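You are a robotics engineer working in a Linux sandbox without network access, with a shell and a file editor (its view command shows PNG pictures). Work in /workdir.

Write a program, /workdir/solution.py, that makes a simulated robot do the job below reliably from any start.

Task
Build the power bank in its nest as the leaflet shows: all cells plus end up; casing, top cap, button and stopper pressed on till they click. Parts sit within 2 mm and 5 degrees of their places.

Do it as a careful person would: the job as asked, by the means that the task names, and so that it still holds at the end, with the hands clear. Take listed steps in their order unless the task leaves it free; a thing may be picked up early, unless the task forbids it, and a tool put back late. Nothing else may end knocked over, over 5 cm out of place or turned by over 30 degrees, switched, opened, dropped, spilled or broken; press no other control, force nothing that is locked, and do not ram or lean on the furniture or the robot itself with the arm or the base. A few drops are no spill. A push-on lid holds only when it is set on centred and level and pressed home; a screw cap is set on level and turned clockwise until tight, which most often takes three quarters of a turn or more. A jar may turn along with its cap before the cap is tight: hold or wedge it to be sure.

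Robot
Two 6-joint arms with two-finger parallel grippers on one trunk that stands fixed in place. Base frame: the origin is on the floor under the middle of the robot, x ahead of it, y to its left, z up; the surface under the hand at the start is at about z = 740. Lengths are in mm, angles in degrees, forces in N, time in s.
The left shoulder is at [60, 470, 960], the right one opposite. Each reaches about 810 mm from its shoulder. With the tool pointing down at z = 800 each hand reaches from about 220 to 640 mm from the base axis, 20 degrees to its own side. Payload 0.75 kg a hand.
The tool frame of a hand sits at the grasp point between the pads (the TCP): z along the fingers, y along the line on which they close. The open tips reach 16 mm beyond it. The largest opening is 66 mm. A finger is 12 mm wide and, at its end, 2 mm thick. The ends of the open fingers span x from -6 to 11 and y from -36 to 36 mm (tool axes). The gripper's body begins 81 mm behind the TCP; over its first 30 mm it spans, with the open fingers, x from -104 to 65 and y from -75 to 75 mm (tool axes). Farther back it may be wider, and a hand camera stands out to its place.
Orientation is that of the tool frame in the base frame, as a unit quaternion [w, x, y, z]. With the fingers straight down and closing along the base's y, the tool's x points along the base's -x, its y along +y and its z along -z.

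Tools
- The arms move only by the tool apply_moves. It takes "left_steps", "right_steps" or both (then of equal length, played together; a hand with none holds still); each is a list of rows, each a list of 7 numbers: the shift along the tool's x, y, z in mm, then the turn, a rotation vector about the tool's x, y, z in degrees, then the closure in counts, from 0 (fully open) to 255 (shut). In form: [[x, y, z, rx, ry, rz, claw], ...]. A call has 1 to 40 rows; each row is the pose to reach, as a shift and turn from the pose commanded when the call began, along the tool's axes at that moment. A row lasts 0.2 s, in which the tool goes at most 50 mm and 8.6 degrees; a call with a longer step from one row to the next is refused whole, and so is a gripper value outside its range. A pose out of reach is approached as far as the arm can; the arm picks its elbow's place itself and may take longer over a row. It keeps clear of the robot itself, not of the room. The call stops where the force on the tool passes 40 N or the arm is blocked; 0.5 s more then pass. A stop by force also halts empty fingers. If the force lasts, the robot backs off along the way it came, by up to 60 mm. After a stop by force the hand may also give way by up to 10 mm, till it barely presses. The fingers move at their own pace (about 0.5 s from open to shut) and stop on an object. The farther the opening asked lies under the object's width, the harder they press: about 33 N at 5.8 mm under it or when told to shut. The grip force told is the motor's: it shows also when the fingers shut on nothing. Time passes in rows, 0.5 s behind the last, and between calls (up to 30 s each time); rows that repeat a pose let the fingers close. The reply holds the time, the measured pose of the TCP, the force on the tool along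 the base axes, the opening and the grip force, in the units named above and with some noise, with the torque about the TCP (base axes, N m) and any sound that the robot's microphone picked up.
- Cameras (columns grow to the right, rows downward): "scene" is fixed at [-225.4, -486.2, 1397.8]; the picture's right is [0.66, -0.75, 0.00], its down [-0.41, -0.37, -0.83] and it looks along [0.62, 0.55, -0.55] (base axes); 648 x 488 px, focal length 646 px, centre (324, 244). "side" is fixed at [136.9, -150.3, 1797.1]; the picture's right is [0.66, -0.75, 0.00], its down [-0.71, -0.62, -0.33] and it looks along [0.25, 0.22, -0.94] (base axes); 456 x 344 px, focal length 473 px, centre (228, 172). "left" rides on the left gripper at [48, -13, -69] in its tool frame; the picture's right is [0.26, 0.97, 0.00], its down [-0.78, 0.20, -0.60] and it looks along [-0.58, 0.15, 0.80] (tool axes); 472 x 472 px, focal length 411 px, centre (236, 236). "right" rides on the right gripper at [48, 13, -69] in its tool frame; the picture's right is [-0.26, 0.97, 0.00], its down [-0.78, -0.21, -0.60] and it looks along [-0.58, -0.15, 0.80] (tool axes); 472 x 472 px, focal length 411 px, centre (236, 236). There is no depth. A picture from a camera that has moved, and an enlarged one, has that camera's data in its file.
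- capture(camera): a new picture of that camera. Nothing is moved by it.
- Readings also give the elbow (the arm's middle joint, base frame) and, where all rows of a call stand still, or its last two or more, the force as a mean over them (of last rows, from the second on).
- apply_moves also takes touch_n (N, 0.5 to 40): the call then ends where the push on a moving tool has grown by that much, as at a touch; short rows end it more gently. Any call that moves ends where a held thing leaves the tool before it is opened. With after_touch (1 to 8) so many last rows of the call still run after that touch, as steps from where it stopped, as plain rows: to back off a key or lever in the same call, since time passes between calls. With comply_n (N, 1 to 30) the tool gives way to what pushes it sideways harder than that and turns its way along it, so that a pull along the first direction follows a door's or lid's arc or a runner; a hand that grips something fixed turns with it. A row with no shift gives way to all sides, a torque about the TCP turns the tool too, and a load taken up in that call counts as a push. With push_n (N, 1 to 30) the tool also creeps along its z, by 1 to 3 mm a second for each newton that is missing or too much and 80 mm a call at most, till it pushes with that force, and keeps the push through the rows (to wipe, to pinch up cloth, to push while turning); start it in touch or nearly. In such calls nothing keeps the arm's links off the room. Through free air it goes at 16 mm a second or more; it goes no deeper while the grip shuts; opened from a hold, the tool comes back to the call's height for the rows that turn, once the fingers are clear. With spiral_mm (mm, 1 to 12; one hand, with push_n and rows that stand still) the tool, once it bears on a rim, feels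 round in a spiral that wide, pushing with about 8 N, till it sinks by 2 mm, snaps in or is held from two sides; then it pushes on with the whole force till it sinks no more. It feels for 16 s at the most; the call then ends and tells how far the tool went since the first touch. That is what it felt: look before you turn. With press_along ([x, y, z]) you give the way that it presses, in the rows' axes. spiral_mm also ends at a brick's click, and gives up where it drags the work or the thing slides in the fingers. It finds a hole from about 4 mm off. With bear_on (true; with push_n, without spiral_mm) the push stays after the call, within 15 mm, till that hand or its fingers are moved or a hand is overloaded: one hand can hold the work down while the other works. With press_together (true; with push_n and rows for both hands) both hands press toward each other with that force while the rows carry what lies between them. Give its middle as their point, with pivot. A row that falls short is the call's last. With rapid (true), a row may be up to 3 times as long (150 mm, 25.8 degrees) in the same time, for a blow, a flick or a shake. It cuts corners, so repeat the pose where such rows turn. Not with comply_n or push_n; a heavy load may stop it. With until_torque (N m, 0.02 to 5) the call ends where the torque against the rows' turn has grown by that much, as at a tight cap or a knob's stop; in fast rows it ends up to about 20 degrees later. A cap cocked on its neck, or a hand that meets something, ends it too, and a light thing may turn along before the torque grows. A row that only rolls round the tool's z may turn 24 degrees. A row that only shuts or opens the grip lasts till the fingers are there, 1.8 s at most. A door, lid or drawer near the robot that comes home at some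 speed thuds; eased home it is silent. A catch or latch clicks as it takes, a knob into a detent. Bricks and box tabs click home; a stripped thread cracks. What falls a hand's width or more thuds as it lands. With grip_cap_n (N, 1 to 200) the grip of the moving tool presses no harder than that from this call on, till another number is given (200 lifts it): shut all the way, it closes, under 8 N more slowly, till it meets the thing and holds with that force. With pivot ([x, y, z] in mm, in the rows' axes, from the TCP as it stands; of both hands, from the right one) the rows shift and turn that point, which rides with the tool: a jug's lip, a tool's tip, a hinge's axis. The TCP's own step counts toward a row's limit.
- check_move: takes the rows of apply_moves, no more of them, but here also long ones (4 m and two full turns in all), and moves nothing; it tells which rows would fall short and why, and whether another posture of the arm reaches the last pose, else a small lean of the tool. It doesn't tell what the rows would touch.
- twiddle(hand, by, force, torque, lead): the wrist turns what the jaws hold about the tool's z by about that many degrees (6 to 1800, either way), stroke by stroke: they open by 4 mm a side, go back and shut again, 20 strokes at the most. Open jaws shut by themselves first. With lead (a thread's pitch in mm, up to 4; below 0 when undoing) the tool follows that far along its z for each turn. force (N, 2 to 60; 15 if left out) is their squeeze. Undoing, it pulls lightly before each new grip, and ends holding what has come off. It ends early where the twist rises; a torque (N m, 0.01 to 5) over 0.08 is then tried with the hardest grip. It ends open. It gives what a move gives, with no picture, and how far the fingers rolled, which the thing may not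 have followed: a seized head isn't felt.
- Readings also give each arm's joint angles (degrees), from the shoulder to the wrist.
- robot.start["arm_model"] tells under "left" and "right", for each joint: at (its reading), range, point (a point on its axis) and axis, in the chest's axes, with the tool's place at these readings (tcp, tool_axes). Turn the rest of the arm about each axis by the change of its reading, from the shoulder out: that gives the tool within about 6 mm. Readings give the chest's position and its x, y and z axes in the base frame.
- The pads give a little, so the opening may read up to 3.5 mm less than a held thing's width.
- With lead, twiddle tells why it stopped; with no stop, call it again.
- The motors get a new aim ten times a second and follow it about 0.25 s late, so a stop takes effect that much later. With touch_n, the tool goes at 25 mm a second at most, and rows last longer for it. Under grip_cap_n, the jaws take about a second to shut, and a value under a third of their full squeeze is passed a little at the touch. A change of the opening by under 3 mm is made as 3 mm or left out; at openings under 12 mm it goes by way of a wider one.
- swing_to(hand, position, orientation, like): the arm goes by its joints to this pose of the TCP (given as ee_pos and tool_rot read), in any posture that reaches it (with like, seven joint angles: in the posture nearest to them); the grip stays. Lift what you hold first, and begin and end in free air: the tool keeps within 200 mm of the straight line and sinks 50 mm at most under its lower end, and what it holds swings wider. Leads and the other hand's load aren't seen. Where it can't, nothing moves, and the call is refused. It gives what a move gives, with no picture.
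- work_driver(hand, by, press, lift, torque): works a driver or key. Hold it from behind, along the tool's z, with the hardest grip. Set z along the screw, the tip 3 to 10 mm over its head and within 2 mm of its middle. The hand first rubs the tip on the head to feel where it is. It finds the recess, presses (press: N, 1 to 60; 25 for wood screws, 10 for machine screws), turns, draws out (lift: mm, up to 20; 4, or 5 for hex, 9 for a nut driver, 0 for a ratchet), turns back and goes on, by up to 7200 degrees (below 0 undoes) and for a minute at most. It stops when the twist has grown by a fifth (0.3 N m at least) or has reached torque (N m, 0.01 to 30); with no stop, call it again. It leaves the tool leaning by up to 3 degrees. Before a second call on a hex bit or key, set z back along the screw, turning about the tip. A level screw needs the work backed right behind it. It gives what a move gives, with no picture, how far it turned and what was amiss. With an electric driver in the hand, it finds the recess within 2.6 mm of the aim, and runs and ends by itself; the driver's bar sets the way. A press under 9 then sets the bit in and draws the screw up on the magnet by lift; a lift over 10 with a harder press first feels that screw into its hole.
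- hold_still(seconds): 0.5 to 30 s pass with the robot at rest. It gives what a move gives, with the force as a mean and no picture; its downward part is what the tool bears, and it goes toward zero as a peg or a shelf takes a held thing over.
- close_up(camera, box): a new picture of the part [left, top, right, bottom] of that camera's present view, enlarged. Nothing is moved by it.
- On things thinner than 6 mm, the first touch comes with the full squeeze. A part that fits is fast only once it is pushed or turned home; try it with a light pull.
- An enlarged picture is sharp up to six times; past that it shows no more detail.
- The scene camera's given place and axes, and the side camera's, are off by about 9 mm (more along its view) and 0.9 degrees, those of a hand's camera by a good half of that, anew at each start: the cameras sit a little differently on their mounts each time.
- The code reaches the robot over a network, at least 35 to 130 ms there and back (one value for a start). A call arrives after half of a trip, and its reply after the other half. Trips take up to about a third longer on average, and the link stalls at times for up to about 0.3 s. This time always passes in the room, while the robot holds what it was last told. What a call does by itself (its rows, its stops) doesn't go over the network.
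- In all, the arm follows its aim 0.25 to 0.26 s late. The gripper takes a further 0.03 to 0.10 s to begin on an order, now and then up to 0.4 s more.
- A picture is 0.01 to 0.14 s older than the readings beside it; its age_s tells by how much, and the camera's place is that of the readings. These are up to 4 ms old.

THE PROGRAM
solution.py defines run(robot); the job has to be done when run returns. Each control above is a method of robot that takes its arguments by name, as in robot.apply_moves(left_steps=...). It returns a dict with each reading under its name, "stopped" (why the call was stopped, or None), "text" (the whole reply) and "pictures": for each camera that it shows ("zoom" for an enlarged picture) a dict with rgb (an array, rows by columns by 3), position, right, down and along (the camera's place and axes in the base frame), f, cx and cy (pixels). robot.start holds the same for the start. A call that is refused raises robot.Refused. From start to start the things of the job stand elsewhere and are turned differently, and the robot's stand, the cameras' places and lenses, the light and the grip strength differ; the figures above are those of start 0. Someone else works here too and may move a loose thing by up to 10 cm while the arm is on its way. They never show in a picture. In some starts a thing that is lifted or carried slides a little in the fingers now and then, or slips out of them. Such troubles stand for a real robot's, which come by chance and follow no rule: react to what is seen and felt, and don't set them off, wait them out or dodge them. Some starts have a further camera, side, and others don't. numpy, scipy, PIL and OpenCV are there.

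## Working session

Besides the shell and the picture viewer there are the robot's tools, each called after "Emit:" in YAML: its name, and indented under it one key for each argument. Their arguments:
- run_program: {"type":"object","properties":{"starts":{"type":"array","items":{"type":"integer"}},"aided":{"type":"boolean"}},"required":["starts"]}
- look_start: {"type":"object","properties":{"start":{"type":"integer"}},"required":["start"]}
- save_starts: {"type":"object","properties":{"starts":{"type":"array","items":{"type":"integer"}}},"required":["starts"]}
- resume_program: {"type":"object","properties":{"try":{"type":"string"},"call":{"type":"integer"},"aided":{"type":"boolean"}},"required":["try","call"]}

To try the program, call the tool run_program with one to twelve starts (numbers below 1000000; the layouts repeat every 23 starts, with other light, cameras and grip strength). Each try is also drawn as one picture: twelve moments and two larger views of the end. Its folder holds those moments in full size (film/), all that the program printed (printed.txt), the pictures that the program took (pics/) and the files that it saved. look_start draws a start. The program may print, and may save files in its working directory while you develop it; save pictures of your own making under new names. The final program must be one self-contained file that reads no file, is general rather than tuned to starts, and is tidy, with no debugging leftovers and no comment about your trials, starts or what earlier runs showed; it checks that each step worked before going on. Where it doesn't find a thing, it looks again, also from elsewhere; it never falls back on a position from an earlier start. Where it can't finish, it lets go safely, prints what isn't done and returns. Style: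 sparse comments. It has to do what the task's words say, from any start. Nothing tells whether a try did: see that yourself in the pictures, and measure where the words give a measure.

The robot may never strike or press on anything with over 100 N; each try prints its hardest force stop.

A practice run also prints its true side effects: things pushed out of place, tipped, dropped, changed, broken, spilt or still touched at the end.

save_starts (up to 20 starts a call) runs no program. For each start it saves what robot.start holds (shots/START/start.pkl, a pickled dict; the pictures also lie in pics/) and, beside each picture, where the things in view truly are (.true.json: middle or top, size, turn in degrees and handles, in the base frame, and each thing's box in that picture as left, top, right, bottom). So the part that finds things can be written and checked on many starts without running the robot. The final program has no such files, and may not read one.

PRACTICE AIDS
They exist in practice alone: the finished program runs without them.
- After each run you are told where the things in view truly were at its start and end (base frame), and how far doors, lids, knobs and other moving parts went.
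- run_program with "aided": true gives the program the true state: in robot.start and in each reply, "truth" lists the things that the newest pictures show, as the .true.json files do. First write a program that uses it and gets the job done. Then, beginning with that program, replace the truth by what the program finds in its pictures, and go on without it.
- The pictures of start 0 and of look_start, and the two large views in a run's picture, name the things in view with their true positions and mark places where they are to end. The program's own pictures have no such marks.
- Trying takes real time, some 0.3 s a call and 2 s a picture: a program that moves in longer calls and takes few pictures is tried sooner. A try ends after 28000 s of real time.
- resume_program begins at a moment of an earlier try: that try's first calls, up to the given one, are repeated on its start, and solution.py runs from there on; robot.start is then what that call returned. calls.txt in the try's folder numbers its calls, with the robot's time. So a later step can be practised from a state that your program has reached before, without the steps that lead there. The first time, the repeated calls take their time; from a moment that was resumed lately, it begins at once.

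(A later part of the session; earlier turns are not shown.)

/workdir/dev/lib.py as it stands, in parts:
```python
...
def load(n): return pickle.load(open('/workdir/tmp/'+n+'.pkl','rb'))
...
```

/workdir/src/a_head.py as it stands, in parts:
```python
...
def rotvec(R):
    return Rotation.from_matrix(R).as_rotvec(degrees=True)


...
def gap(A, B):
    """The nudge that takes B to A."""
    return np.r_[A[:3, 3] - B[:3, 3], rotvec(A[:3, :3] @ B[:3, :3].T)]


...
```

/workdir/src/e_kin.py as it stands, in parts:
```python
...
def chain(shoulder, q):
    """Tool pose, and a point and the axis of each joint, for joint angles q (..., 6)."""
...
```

```bash
cd /workdir; python3 - <<'E'
exec(open('/workdir/dev/lib.py').read())
L=pickle.load(open('runs/014_start3/log.pkl','rb'))
f=lambda v,n=2:' '.join(('%5.'+str(n)+'f')%x for x in v)
SH={'left':np.array([60,470,960.]),'right':np.array([60,-470,960.])}
for h in SH:
    print(h,L[41]['q2'][h]); 
    for a,e in zip(L[40:],L[41:]):
        q=e['q2'][h].copy(); dq=q-a['q2'][h]
        if np.abs(dq[2:]).max()>.1:
            C=chain(SH[h],e['A'][h][-1])[0]; M=chain(SH[h],q)[0]; M0=chain(SH[h],a['q2'][h])[0]; g=gap(M,M0)
            print(e['tag'],'dq',f(dq),'| base',f(g),'| tool',f(M[:3,:3].T@g[3:]),'| Cquat',f(Rotation.from_matrix(C[:3,:3]).as_quat()*256,1),'rv',f(rotvec(C[:3,:3]),1))
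E
```

```text
left [-40.64  26.32  80.34  -2.74  65.61  48.7 ]
j5 dq  0.01 -0.05  0.02 -0.11 -0.03  0.42 | base -0.12 -0.21  0.34 -0.08 -0.03 -0.37 | tool  0.02 -0.11  0.37 | Cquat 178.3 182.5  -3.9  21.2 rv 119.1 121.9  -2.6
j5 dq  0.00 -0.01 -0.02  0.12  0.04 -0.39 | base  0.25  0.34  0.15  0.07 -0.02  0.35 | tool -0.07  0.09 -0.34 | Cquat 177.8 182.9  -3.9  21.2 rv 118.8 122.3  -2.6
j4 dq  0.01 -0.04  0.08 -0.26 -0.04  0.10 | base -0.68 -0.42 -0.09 -0.18  0.16 -0.01 | tool  0.16 -0.17 -0.02 | Cquat 177.9 183.0  -4.0  19.9 rv 119.2 122.7  -2.7
j4 dq  0.03 -0.02 -0.02  0.24  0.52  0.01 | base -0.63  1.90 -0.03  0.49  0.22 -0.07 | tool  0.22  0.49  0.07 | Cquat 177.9 183.0  -4.0  19.6 rv 119.3 122.8  -2.7
j4 dq -0.00 -0.01  0.04 -0.02 -0.44 -0.03 | base  0.93 -0.91  0.08 -0.28 -0.29  0.05 | tool -0.29 -0.28 -0.03 | Cquat 177.8 183.0  -4.0  20.5 rv 119.0 122.5  -2.7
j3 dq  0.04  0.01 -0.00  0.38 -0.30 -0.03 | base  1.78  0.51 -0.00  0.09 -0.45 -0.02 | tool -0.44  0.07  0.08 | Cquat 178.2 182.6  -2.4  20.9 rv 119.2 122.1  -1.6
j3 dq  0.01 -0.05  0.05 -0.30 -0.07  0.07 | base -0.54 -0.65  0.24 -0.25  0.12  0.02 | tool  0.13 -0.25 -0.06 | Cquat 178.0 182.7  -3.0  20.9 rv 119.1 122.2  -2.0
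right [ 29.57  30.68  76.91  23.4   54.09 -73.8 ]
j5 dq -0.00 -0.03 -0.24 -0.10  0.18  0.55 | base  0.55  0.11  1.46  0.06  0.12 -0.39 | tool  0.07  0.00  0.41 | Cquat 179.0 -171.6 -26.5 -57.9 rv -110.5 105.8  16.3
j5 dq  0.00  0.02 -0.08 -0.03  0.01  0.29 | base  0.30  0.10  0.21  0.04  0.07 -0.24 | tool  0.04 -0.00  0.25 | Cquat 178.5 -172.1 -26.6 -57.8 rv -110.2 106.2  16.4
j5 dq  0.02  0.01  0.01 -0.02 -0.21 -0.01 | base  0.55  0.26  0.04  0.05 -0.18 -0.05 | tool  0.19 -0.04 -0.03 | Cquat 178.3 -172.3 -26.7 -57.8 rv -110.0 106.3  16.5
j5 dq -0.03 -0.03  0.15  0.03 -0.03 -0.02 | base -0.33 -0.49 -0.60 -0.03  0.08 -0.03 | tool -0.06  0.03  0.06 | Cquat 178.5 -172.1 -26.7 -57.8 rv -110.1 106.2  16.5
j5 dq  0.01 -0.04  0.05  0.22 -0.05 -0.70 | base -0.31  0.58  0.40  0.10 -0.25  0.55 | tool -0.02 -0.18 -0.58 | Cquat 179.2 -171.4 -26.4 -58.0 rv -110.6 105.7  16.3
j4 dq -0.03 -0.03  0.01 -0.35  0.24  0.05 | base -0.29 -1.29 -0.33 -0.36  0.04  0.12 | tool -0.12  0.33 -0.14 | Cquat 179.6 -171.2 -26.7 -57.4 rv -110.9 105.7  16.5
j4 dq  0.02  0.01  0.27  0.06 -0.01  0.11 | base -1.22 -0.32 -1.69 -0.07  0.31 -0.10 | tool -0.24  0.08  0.22 | Cquat 179.7 -171.1 -26.9 -56.9 rv -111.1 105.8  16.6
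j4 dq  0.01 -0.04 -0.06  0.01  0.48 -0.02 | base -1.34 -0.22  0.28 -0.11  0.33  0.20 | tool -0.39  0.08 -0.05 | Cquat 179.8 -171.1 -27.1 -56.6 rv -111.2 105.9  16.8
j4 dq  0.00 -0.01 -0.06  0.03 -0.15 -0.17 | base  0.67  0.36  0.60  0.09 -0.25  0.09 | tool  0.19 -0.10 -0.18 | Cquat 179.6 -171.2 -26.7 -57.4 rv -110.9 105.7  16.5
j4 dq -0.00 -0.01 -0.00 -0.00 -0.29 -0.02 | base  0.99  0.23  0.38  0.10 -0.27 -0.10 | tool  0.29 -0.09 -0.02 | Cquat 179.4 -171.2 -26.4 -57.8 rv -110.7 105.6  16.3
j3 dq -0.01 -0.02  0.01  0.46  0.02 -0.02 | base -0.49  1.02  0.59  0.38  0.21 -0.12 | tool -0.11 -0.35  0.25 | Cquat 178.9 -171.4 -27.5 -58.2 rv -110.3 105.7  16.9
j3 dq -0.01  0.02 -0.01 -0.29 -0.01  0.02 | base  0.38 -0.72 -0.40 -0.24 -0.13  0.06 | tool  0.07  0.23 -0.14 | Cquat 179.1 -171.3 -27.0 -58.0 rv -110.5 105.7  16.7
```

```bash
cd /workdir && ls -la src dev runs && wc -l src/* dev/*.py
```

```text
dev:
total 148
drwxr-xr-x  2 agent agent 4096 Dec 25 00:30 .
drwxr-xr-x 10 agent agent 4096 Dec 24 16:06 ..
-rw-r--r--  1 agent agent  495 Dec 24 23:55 P.json
-rw-r--r--  1 agent agent 1701 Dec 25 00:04 P2.json
-rw-r--r--  1 agent agent 3319 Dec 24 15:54 base0.py
-rwxr-xr-x  1 agent agent  141 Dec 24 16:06 build.sh
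-rw-r--r--  1 agent agent 6046 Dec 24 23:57 bundle.py
-rw-r--r--  1 agent agent 1780 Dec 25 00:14 dry.py
-rw-r--r--  1 agent agent  302 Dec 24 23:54 guard.py
-rw-r--r--  1 agent agent  569 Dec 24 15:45 lay.py
-rw-r--r--  1 agent agent  680 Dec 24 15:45 lay2.py
-rw-r--r--  1 agent agent 2300 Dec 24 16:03 lib.py
-rw-r--r--  1 agent agent 5925 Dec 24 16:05 models.py
-rw-r--r--  1 agent agent  692 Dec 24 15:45 mont.py
-rw-r--r--  1 agent agent 1337 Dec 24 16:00 rect.py
-rw-r--r--  1 agent agent  818 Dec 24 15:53 show.py
-rw-r--r--  1 agent agent  624 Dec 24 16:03 t1.py
-rw-r--r--  1 agent agent  374 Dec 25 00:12 t10.py
-rw-r--r--  1 agent agent  584 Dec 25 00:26 t11.py
-rw-r--r--  1 agent agent  247 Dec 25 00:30 t12.py
-rw-r--r--  1 agent agent 1008 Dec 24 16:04 t2.py
-rw-r--r--  1 agent agent  267 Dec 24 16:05 t3.py
-rw-r--r--  1 agent agent  434 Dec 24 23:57 t4.py
-rw-r--r--  1 agent agent  418 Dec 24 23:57 t5.py
-rw-r--r--  1 agent agent 1141 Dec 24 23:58 t6.py
-rw-r--r--  1 agent agent 2376 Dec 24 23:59 t7.py
-rw-r--r--  1 agent agent  525 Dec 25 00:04 t8.py
-rw-r--r--  1 agent agent 1248 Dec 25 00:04 t8b.py
-rw-r--r--  1 agent agent  775 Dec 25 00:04 t8c.py
-rw-r--r--  1 agent agent  534 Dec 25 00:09 t9.py
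-rw-r--r--  1 agent agent 2743 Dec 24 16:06 x5.py
-rw-r--r--  1 agent agent 1742 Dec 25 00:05 x6.py
-rw-r--r--  1 agent agent 2374 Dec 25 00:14 x7.py
-rw-r--r--  1 agent agent 2168 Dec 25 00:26 x8.py
-rw-r--r--  1 agent agent 1903 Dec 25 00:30 x9.py

runs:
total 88
drwxr-xr-x 22 agent agent 4096 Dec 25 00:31 .
drwxr-xr-x 10 agent agent 4096 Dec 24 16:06 ..
drwxr-xr-x  4 agent agent 4096 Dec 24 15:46 003_start16
drwxr-xr-x  4 agent agent 4096 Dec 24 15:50 004_start7
drwxr-xr-x  4 agent agent 4096 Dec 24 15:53 005_start7
drwxr-xr-x  4 agent agent 4096 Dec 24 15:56 006_start15
drwxr-xr-x  4 agent agent 4096 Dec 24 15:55 006_start17
drwxr-xr-x  4 agent agent 4096 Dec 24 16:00 007_start7
drwxr-xr-x  4 agent agent 4096 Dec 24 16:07 008_start13
drwxr-xr-x  4 agent agent 4096 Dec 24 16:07 008_start2
drwxr-xr-x  4 agent agent 4096 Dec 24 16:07 008_start21
drwxr-xr-x  4 agent agent 4096 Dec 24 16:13 008_start22
drwxr-xr-x  4 agent agent 4096 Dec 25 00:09 009_start20
drwxr-xr-x  4 agent agent 4096 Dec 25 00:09 009_start3
drwxr-xr-x  4 agent agent 4096 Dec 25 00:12 010_start120
drwxr-xr-x  4 agent agent 4096 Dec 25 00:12 010_start3
drwxr-xr-x  4 agent agent 4096 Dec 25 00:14 011_start120
drwxr-xr-x  4 agent agent 4096 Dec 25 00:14 011_start3
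drwxr-xr-x  4 agent agent 4096 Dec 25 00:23 012_start120
drwxr-xr-x  4 agent agent 4096 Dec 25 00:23 012_start3
drwxr-xr-x  4 agent agent 4096 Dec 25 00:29 013_start3
drwxr-xr-x  4 agent agent 4096 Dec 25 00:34 014_start3

src:
total 36
drwxr-xr-x  2 agent agent  4096 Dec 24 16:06 .
drwxr-xr-x 10 agent agent  4096 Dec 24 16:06 ..
-rw-r--r--  1 agent agent  2363 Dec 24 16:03 a_head.py
-rw-r--r--  1 agent agent  3633 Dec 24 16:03 b_mesh.py
-rw-r--r--  1 agent agent   812 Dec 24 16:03 c_parts.py
-rw-r--r--  1 agent agent 10100 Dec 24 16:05 d_vision.py
-rw-r--r--  1 agent agent  2196 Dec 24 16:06 e_kin.py
   90 src/a_head.py
   82 src/b_mesh.py
   11 src/c_parts.py
  202 src/d_vision.py
   48 src/e_kin.py
   67 dev/base0.py
   80 dev/bundle.py
   25 dev/dry.py
    6 dev/guard.py
   13 dev/lay.py
    8 dev/lay2.py
   36 dev/lib.py
   80 dev/models.py
   13 dev/mont.py
   21 dev/rect.py
   13 dev/show.py
   13 dev/t1.py
    7 dev/t10.py
    9 dev/t11.py
    4 dev/t12.py
   18 dev/t2.py
    6 dev/t3.py
    9 dev/t4.py
    8 dev/t5.py
   18 dev/t6.py
   34 dev/t7.py
    8 dev/t8.py
   16 dev/t8b.py
   11 dev/t8c.py
    7 dev/t9.py
   44 dev/x5.py
   31 dev/x6.py
   35 dev/x7.py
   31 dev/x8.py
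   30 dev/x9.py
 1134 total
```

```bash
cd /workdir && cat src/a_head.py src/b_mesh.py src/c_parts.py src/d_vision.py src/e_kin.py
```

```text
"""Builds the power bank in its nest with two arms, guided by the hand cameras.

Lengths are in mm, angles in degrees unless named otherwise; poses are 4x4 matrices.
"""
import itertools
import re

import cv2
import numpy as np
from scipy.spatial.transform import Rotation

cv2.setNumThreads(1)

TABLE = 740.0
EX, EY, EZ = np.eye(3)
DOWN = np.diag([-1.0, 1.0, -1.0])


class Trouble(Exception):
    """A step that did not work out."""


# ---------------------------------------------------------------- geometry

def norm(v):
    return np.linalg.norm(v, axis=-1)


def unit(v):
    v = np.asarray(v, float)
    return v / np.maximum(norm(v), 1e-12)[..., None]


def rot(v):
    return Rotation.from_rotvec(np.array(v, float), degrees=True).as_matrix()


def rotvec(R):
    return Rotation.from_matrix(R).as_rotvec(degrees=True)


def angle(a, b):
    return np.degrees(np.arccos(np.clip(np.sum(unit(a) * unit(b), -1), -1, 1)))


def turn_onto(a, b):
    """The smallest rotation that takes direction a to direction b."""
    axis = np.cross(a, b)
    if norm(axis) < 1e-9:
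        axis = np.cross(a, EX if abs(unit(a)[0]) < 0.9 else EY)
    return rot(unit(axis) * angle(a, b))


def pose(p=(0, 0, 0), R=np.eye(3)):
    p, R = np.asarray(p, float), np.asarray(R, float)
    T = np.zeros(np.broadcast_shapes(p.shape[:-1], R.shape[:-2]) + (4, 4))
    T[..., :3, :3], T[..., :3, 3], T[..., 3, 3] = R, p, 1
    return T


def inv(T):
    Rt = np.swapaxes(T[..., :3, :3], -1, -2)
    return pose(-(Rt @ T[..., :3, 3:])[..., 0], Rt)


def apply(T, X):
    return np.asarray(X, float) @ np.swapaxes(T[..., :3, :3], -1, -2) + (T[:3, 3] if T.ndim == 2 else T[..., None, :3, 3])


def shifted(T, d):
    return pose(T[..., :3, 3] + np.asarray(d, float), T[..., :3, :3])


def nudged(T, d):
    """T shifted by d[:3] and turned about its own origin by d[3:], both in base axes."""
    return pose(T[:3, 3] + d[:3], rot(d[3:]) @ T[:3, :3])


def gap(A, B):
    """The nudge that takes B to A."""
    return np.r_[A[:3, 3] - B[:3, 3], rotvec(A[:3, :3] @ B[:3, :3].T)]


def spread(shift, turn, axes=np.eye(3)):
    """Covariance of a nudge from its standard deviations along the given axes."""
    C = np.zeros((6, 6))
    C[:3, :3] = axes @ np.diag(np.square(shift) * np.ones(3)) @ axes.T
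    C[3:, 3:] = axes @ np.diag(np.square(turn) * np.ones(3)) @ axes.T
    return C


# ---------------------------------------------------------------- shapes

PAINT = {
    'black': (45, 45, 48), 'hole': (30, 30, 31), 'base': (55, 57, 64), 'white': (175, 175, 165),
    'silver': (170, 172, 175), 'grey': (118, 122, 126), 'ink': (60, 62, 66), 'table': (85, 122, 148),
    'green': (30, 115, 55), 'pcb': (34, 96, 58), 'yellow': (170, 128, 22), 'orange': (180, 88, 30),
    'red': (155, 42, 38), 'blue': (30, 58, 122), 'purple': (92, 42, 128), 'finger': (30, 30, 31),
}
TONES = np.array(list(PAINT.values()), float)


def outline(length, width, z, radius=0.0, x=0.0, y=0.0, steps=4):
    """A level loop: a rectangle, its corners rounded if a radius is given."""
    points = []
    for k, (sx, sy) in enumerate(((1, 1), (-1, 1), (-1, -1), (1, -1))):
        for a in np.radians(90 * k + (np.linspace(0, 90, steps + 1) if radius else np.zeros(1))):
            points.append((x + sx * (length / 2 - radius) + radius * np.cos(a),
                           y + sy * (width / 2 - radius) + radius * np.sin(a), z))
    return np.array(points)


def circle(diameter, z, x=0.0, y=0.0, n=24):
    a = np.arange(n) * 2 * np.pi / n
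    return np.c_[x + diameter / 2 * np.cos(a), y + diameter / 2 * np.sin(a), np.full(n, z)]


def square_round(x0, x1, width, z, x, n=24):
    """A rectangle as a loop that pairs point for point with a circle about x."""
    d = circle(2, 0, n=n)[:, :2]
    d /= np.abs(d).max(1, keepdims=True)
    return np.c_[x + d[:, 0] * np.where(d[:, 0] > 0, x1 - x, x - x0), d[:, 1] * width / 2, np.full(n, z)]


def patch(loop, paint):
    return [(loop[0], loop[i], loop[i + 1], paint) for i in range(1, len(loop) - 1)]


def loft(loops, paint, ends=True):
    """Skin over loops that run up the outside and down the inside; paint is one name or one per band."""
    paints = [paint] * (len(loops) + 1) if isinstance(paint, str) else paint
    faces = patch(loops[0][::-1], paints[0]) + patch(loops[-1], paints[-1]) if ends else []
    for a, b, colour in zip(loops, loops[1:], paints[1:]):
        for i in range(len(a)):
            faces += [(a[i - 1], a[i], b[i], colour), (a[i - 1], b[i], b[i - 1], colour)]
    return faces


def block(length, width, z0, z1, paint, x=0.0, y=0.0, radius=0.0):
    return loft([outline(length, width, z, radius, x, y) for z in (z0, z1)], paint)


def moved(faces, T):
    return [(*apply(T, f[:3]), f[3]) for f in faces]


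class Mesh:
    """Painted triangles and the edges between them that can show in a picture."""

    def __init__(self, faces):
        tri = np.array([f[:3] for f in faces])
        normal = np.cross(tri[:, 1] - tri[:, 0], tri[:, 2] - tri[:, 0])
        keep = norm(normal) > 1e-9
        self.tri, self.normal = tri[keep], unit(normal[keep])
        self.paint = np.array([list(PAINT).index(f[3]) for f in faces])[keep]
        self.lo, self.hi = self.tri.min((0, 1)), self.tri.max((0, 1))
        keys = [[tuple(v) for v in t] for t in np.round(self.tri, 3).tolist()]
        sides = {}
        for i, t in enumerate(keys):
            for k in range(3):
                sides.setdefault(tuple(sorted((t[k - 1], t[k]))), []).append((i, k))
        edges = []
        for users in sides.values():
            (i, k), j = users[0], users[-1][0]
            cos = self.normal[i] @ self.normal[j]
            alike = i != j and self.paint[i] == self.paint[j]
            if not (alike and cos > 0.9999):
                edges.append((i, j, k, not (alike and cos > 0.85)))
        i, j, k, sharp = np.array(edges).T
        self.ends = np.stack([self.tri[i, k - 1], self.tri[i, k]], 1)
        self.beside, self.sharp = np.c_[i, j], sharp > 0


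def nest_faces(base=(150.0, 62.0), pad=(117.0, 36.0), screw=(68.0, 24.0, 7.5), stripe=(29.0, 24.5, 44.0, 8.0), wall=(10.0, 16.0, 3.0)):
    faces = block(*base, -10, -4, 'base', radius=5) + block(*pad, -4, 0, 'white')
    for sx, sy in itertools.product((-1, 1), repeat=2):
        x, y = sx * screw[0], sy * screw[1]
        faces += loft([circle(screw[2], z, x, y, 16) for z in (-4, -3.5)], 'silver')
        faces += block(wall[1], wall[2], 0, wall[0], 'white', sx * (pad[0] - wall[1]) / 2, sy * (pad[1] - wall[2]) / 2)
        faces += block(wall[2], wall[1], 0, wall[0], 'white', sx * (pad[0] - wall[2]) / 2, sy * (pad[1] - wall[1]) / 2)
    for sx, paint in ((1, 'green'), (-1, 'yellow')):
        faces += patch(outline(stripe[2], stripe[3], -3.9, 0, sx * stripe[0], -stripe[1]), paint)
    return faces

# ---------------------------------------------------------------- fitting shapes to pictures

class View:
    """A picture with its camera's pose T (axes: right, down, along)."""

    def __init__(self, picture):
        self.rgb = np.asarray(picture['rgb'])[..., :3]
        self.f, self.centre = picture['f'], np.array([picture['cx'], picture['cy']], float)
        axes = np.c_[picture['right'], picture['down'], picture['along']]
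        self.T = pose(picture['position'], Rotation.from_matrix(axes).as_matrix())
        self.size = np.array(self.rgb.shape[1::-1])
        self.soft = cv2.GaussianBlur(self.rgb.astype(np.float32), (0, 0), 0.7)

    def pixels(self, Xc):
        return self.centre + self.f * Xc[..., :2] / np.maximum(Xc[..., 2:], 1e-3)

    def project(self, X):
        return self.pixels(apply(inv(self.T), X))

    def rays(self, u):
        d = (np.asarray(u, float) - self.centre) / self.f
        return np.concatenate([d, np.ones(d.shape[:-1] + (1,))], -1)

    def on_plane(self, u, z):
        d = self.rays(u) @ self.T[:3, :3].T
        return self.T[:3, 3] + d * ((z - self.T[2, 3]) / np.minimum(d[..., 2], -1e-3))[..., None]

    def inside(self, u, margin=0):
        return np.all((u >= margin) & (u <= self.size - margin), -1)

    def sample(self, u):
        u = (u - 0.5).astype(np.float32)
        return cv2.remap(self.soft, u[..., 0], u[..., 1], cv2.INTER_LINEAR, borderMode=cv2.BORDER_REPLICATE)


def cast(view, bodies, u):
    """For each pixel the depth, body number and colour of the first (mesh, pose) hit."""
    depth, owner, colour = np.full(len(u), np.inf), np.full(len(u), -1), np.zeros((len(u), 3))
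    rays, x, y = view.rays(u), u[:, 0].astype(np.float32), u[:, 1].astype(np.float32)
    for number, (mesh, T) in enumerate(bodies):
        M = inv(view.T) @ T
        corners = apply(M, list(itertools.product(*zip(mesh.lo, mesh.hi))))
        if corners[:, 2].max() < 5:
            continue
        near = np.arange(len(u))
        if corners[:, 2].min() > 5:
            box = view.pixels(corners)
            near = np.flatnonzero(np.all((u >= box.min(0)) & (u <= box.max(0)), 1))
            if not len(near):
                continue
        tri, normal = apply(M, mesh.tri), mesh.normal @ M[:3, :3].T
        offset = np.sum(normal * tri[:, 0], 1)
        front = np.flatnonzero((offset < 0) & (tri[:, :, 2].max(1) > 5))
        tri = tri[front]
        px = view.pixels(tri).astype(np.float32)
        lo, hi = px.min(1), px.max(1)
        cut = tri[:, :, 2].min(1) < 5
        lo[cut], hi[cut] = -1e6, 1e6
        xs, ys = x[near, None], y[near, None]
        p, t = np.nonzero((xs >= lo[:, 0]) & (xs <= hi[:, 0]) & (ys >= lo[:, 1]) & (ys <= hi[:, 1]))
        p = near[p]
        walls = np.cross(tri, np.roll(tri, -1, 1))
        hit = np.all(np.einsum('nkj,nj->nk', walls[t], rays[p]) <= 0, 1)
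        p, t = p[hit], front[t[hit]]
        z = offset[t] / np.minimum(np.sum(normal[t] * rays[p], 1), -1e-9)
        order = np.argsort(-z)
        order = order[z[order] < depth[p[order]]]
        p, t = p[order], t[order]
        depth[p], owner[p] = z[order], number
        colour[p] = TONES[mesh.paint[t]] * (0.55 + 0.45 * np.clip(mesh.normal[t] @ T[2, :3], -0.3, 1))[:, None]
    return depth, owner, colour


def tone(colour):
    return np.log(np.asarray(colour) + 10.0)


def visible_edges(view, bodies, others, count):
    """About count points on the edges of the bodies that should show, with the step in tone across each."""
    pieces = []
    for mesh, T in bodies:
        eye = apply(inv(T), view.T[:3, 3])
        facing = (np.sum(mesh.normal * (eye - mesh.tri[:, 0]), 1) > 0)[mesh.beside]
        pieces.append(apply(T, mesh.ends[np.where(mesh.sharp, facing.any(1), facing.sum(1) == 1)]))
    ends = np.concatenate(pieces)
    cam = apply(inv(view.T), ends)
    length = norm(np.diff(view.pixels(cam), axis=1)[:, 0])
    length = np.where(cam[:, :, 2].min(1) > 10, np.minimum(length, 1000), 0)
    total = np.cumsum(length)
    pitch = np.clip(total[-1] / count / 2, 2.5, 14)
    s = np.arange(pitch / 2, total[-1], pitch)
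    index = np.searchsorted(total, s)
    t = ((total[index] - s) / length[index])[:, None]
    a, b = cam[index, 0], cam[index, 1]
    Xc = a + t * (b - a)
    u = view.pixels(Xc)
    along = unit(view.pixels(b) - view.pixels(a))
    seen = view.inside(u, 4)
    Xc, u, n = Xc[seen], u[seen], along[seen, ::-1] * (1, -1)
    hits = cast(view, bodies + others, np.r_[u - 1.2 * n, u + 1.2 * n])
    depth, owner, colour = (h.reshape(2, len(u), *h.shape[1:]) for h in hits)
    slack = 1.0 + 6 * Xc[:, 2] / view.f
    own = (owner >= 0) & (owner < len(bodies)) & (np.abs(depth - Xc[:, 2]) < slack)
    keep = own.any(0) & (depth > Xc[:, 2] - slack).all(0)
    # What lies beyond an outline may be the table or something white.
    steps = np.stack([np.diff(tone(np.where(owner[..., None] < 0, PAINT[ground], colour)), axis=0)[0]
                      for ground in ('table', 'white')], 1)
    keep &= norm(steps).max(1) > 0.22
    return apply(view.T, Xc[keep]), u[keep], n[keep], steps[keep]


def edge_candidates(view, u, n, steps, reach, most=4):
    """Offsets along n at which the picture shows a step like the expected one, and how well it does."""
    t = np.arange(-reach - 2, reach + 3)
    line = u[:, None] + t[None, :, None] * n[:, None]
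    side = (n[:, ::-1] * (1.5, -1.5))[:, None]
    c = (view.sample(line) + view.sample(line + side) + view.sample(line - side)) / 3
    slope = norm(c[:, 2:] - c[:, :-2])
    left, mid, right = slope[:, :-2], slope[:, 1:-1], slope[:, 2:]
    logs = tone(c)
    change = logs[:, 4:] - logs[:, :-4]
    size = norm(change)
    cos = (change @ np.swapaxes(unit(steps), 1, 2)) / (size[..., None] + 1e-6)
    strength = np.clip(size[..., None] / np.clip(0.6 * norm(steps), 0.2, 0.7)[:, None], 0, 1)
    score = (np.clip((cos - 0.45) / 0.4, 0, 1) * strength).max(-1)
    score *= (mid >= left) & (mid > right) & (mid > 2.0) & (size > 0.07) & view.inside(line[:, 2:-2], 2)
    offset = t[2:-2] + 0.5 * (left - right) / np.minimum(left - 2 * mid + right, -1e-6)
    best = np.argsort(-score * (1 - 0.3 * (t[2:-2] / reach) ** 2), 1)[:, :most]
    score = np.take_along_axis(score, best, 1)
    return np.where(score > 0, np.take_along_axis(offset, best, 1), 0), score


def edge_jacobian(view, X, n, origin):
    Xc = apply(inv(view.T), X)
    g = np.c_[n, -np.sum(n * Xc[:, :2], 1) / Xc[:, 2]] * (view.f / Xc[:, 2:]) @ view.T[:3, :3].T
    return np.c_[g, np.cross(X - origin, g) * np.pi / 180]


SCATTER = np.random.default_rng(0).normal(size=(800, 6))
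EDGE_WEIGHT = 0.5


class Fit:
    """The pose T at which a rigid group of (mesh, pose in the group) best matches the views.

    cov is the covariance of the guess; others are (mesh, pose) that may hide the group.
    score is the share of expected edge points found, info what the pictures alone tell about T.
    """

    def __init__(self, views, group, guess, cov, others=(), count=300, rounds=4):
        self.T, self.score, self.points, self.info = guess, 0.0, 0, np.zeros((6, 6))
        prior, search = np.linalg.inv(cov), cov
        for _ in range(rounds):
            bodies = [(mesh, self.T @ local) for mesh, local in group]
            rows = []
            for view in views:
                X, u, n, steps = visible_edges(view, bodies, list(others), count)
                if len(X):
                    J = edge_jacobian(view, X, n, self.T[:3, 3])
                    sigma = np.percentile(np.sqrt(np.sum(J @ search * J, 1)), 90)
                    reach = int(np.clip(2.5 * sigma + 2, 4, 45))
                    rows.append((J, *edge_candidates(view, u, n, steps, reach), np.full(len(J), reach)))
            if sum(len(r[0]) for r in rows) < 12:
                self.score, self.points = 0.0, 0
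                return
            J, offset, score, reach = (np.concatenate(x) for x in zip(*rows))
            step = self.settle(J, offset, score, reach.max(), search, prior, gap(self.T, guess))
            self.T = nudged(self.T, step)
            motion = np.abs(J @ step).max()
            if motion < 1.0:
                break
            search = np.linalg.inv(prior + J.T @ J / len(J) / min(0.4 * motion + 0.7, 6) ** 2)

    def settle(self, J, offset, score, reach, search, prior, past):
        # Edges of a rare direction, such as a long part's ends, get as much say as all the others.
        leverage = np.sum(J @ np.linalg.inv(J.T @ J + np.linalg.inv(search) * len(J) / 4) * J, 1)
        say = leverage / leverage.sum() / 2 + 0.5 / len(J)
        d = np.zeros((1, 6))
        width = max(reach / 6, 1.2)
        if reach > 5:
            some = np.unique(np.searchsorted(np.cumsum(say), (np.arange(160) + 0.5) / 160))
            t = np.arange(-reach - 1, reach + 2)
            root = np.linalg.cholesky(search).T
            for sigma, scale, kept in ((width, 1.2, 20), (max(width / 2, 1.0), 0.4, 8)):
                table = (score[some, None] * np.exp(-0.5 * ((t[:, None] - offset[some, None]) / sigma) ** 2)).max(-1)
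                table[:, [0, -1]] = 0
                tries = np.r_[d, np.resize(d, SCATTER.shape) + SCATTER @ root * scale]
                at = np.clip(np.rint(tries @ J[some].T).astype(int) + reach + 1, 0, len(t) - 1)
                d = tries[np.argsort(-table[np.arange(len(table)), at].sum(1))[:kept]]
            d = np.r_[d, np.zeros((1, 6))]
        for sigma in np.r_[np.geomspace(max(0.7 * width, 1.3), 0.7, 4 if reach <= 5 else 7), 0.6, 0.6]:
            r = offset - (d @ J.T)[..., None]
            w = score * np.exp(-0.5 * (r / sigma) ** 2)
            found = w.max(-1)
            w *= EDGE_WEIGHT * min(1, 1 / sigma) / (w.sum(-1, keepdims=True) + 0.25)
            H = J.T @ (w.sum(-1)[..., None] * J)
            d = d + np.linalg.solve(H + prior, ((w * r).sum(-1) @ J - (past + d) @ prior)[..., None])[..., 0]
        best = np.argmax(found @ say * min(len(J), 80) - 0.5 * np.sum((past + d) @ prior * (past + d), 1))
        self.score, self.points, self.info = found[best] @ say, len(J), H[best]
        return d[best]


# ---------------------------------------------------------------- arm kinematics

UPPER, UPPER_LEAN, FOREARM, HAND = 305.9, 11.25, 300.0, 199.7
FLANGE = np.array([[0.0, 0, 1], [0, 1, 0], [-1, 0, 0]])
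LOWER_LIMIT = np.array([-100.0, -60, 8, -170, 12, -171])
UPPER_LIMIT = np.array([100.0, 68.5, 165, 170, 122, 171])


def about(axis, degrees):
    a = np.radians(degrees)
    i, j = (axis + 1) % 3, (axis + 2) % 3
    R = np.zeros(np.shape(a) + (3, 3))
    R[..., axis, axis] = 1
    R[..., i, i] = R[..., j, j] = np.cos(a)
    R[..., j, i], R[..., i, j] = np.sin(a), -np.sin(a)
    return R


def chain(shoulder, q):
    """Tool pose, and a point and the axis of each joint, for joint angles q (..., 6)."""
    q = np.moveaxis(np.asarray(q, float), -1, 0)
    base = about(2, q[0])
    elbow = shoulder + UPPER * (base @ about(1, q[1] + UPPER_LEAN))[..., 2]
    fore = base @ about(1, q[1] + q[2] - 90)
    wrist = elbow + FOREARM * fore[..., 0]
    rolled = fore @ about(0, q[3])
    R = rolled @ about(1, q[4]) @ about(0, q[5]) @ FLANGE
    points = np.stack(np.broadcast_arrays(shoulder, shoulder, elbow, wrist, wrist, wrist), -2)
    axes = np.stack([base[..., 2], base[..., 1], base[..., 1], fore[..., 0], rolled[..., 1], R[..., 2]], -2)
    return pose(wrist + HAND * R[..., 2], R), points, axes


def solve_joints(shoulder, T):
    """Joint angles for tool poses T (..., 4, 4), elbow up; nan where the arm is too short."""
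    w = T[..., :3, 3] - HAND * T[..., :3, 2] - shoulder
    r = norm(w)
    with np.errstate(invalid='ignore'):
        lift = np.degrees(np.arccos((UPPER ** 2 + r ** 2 - FOREARM ** 2) / (2 * UPPER * r)))
        bend = np.degrees(np.arccos((r ** 2 - UPPER ** 2 - FOREARM ** 2) / (2 * UPPER * FOREARM)))
    q0 = np.degrees(np.arctan2(w[..., 1], w[..., 0]))
    q1 = np.degrees(np.arccos(w[..., 2] / r)) - lift - UPPER_LEAN
    q2 = bend + UPPER_LEAN
    M = np.swapaxes(about(2, q0) @ about(1, q1 + q2 - 90), -1, -2) @ T[..., :3, :3] @ FLANGE.T
    wrist = np.degrees([np.arctan2(M[..., 1, 0], -M[..., 2, 0]), np.arccos(np.clip(M[..., 0, 0], -1, 1)),
                        np.arctan2(M[..., 0, 1], M[..., 0, 2])])
    return np.stack([q0, q1, q2, *wrist], -1)
```

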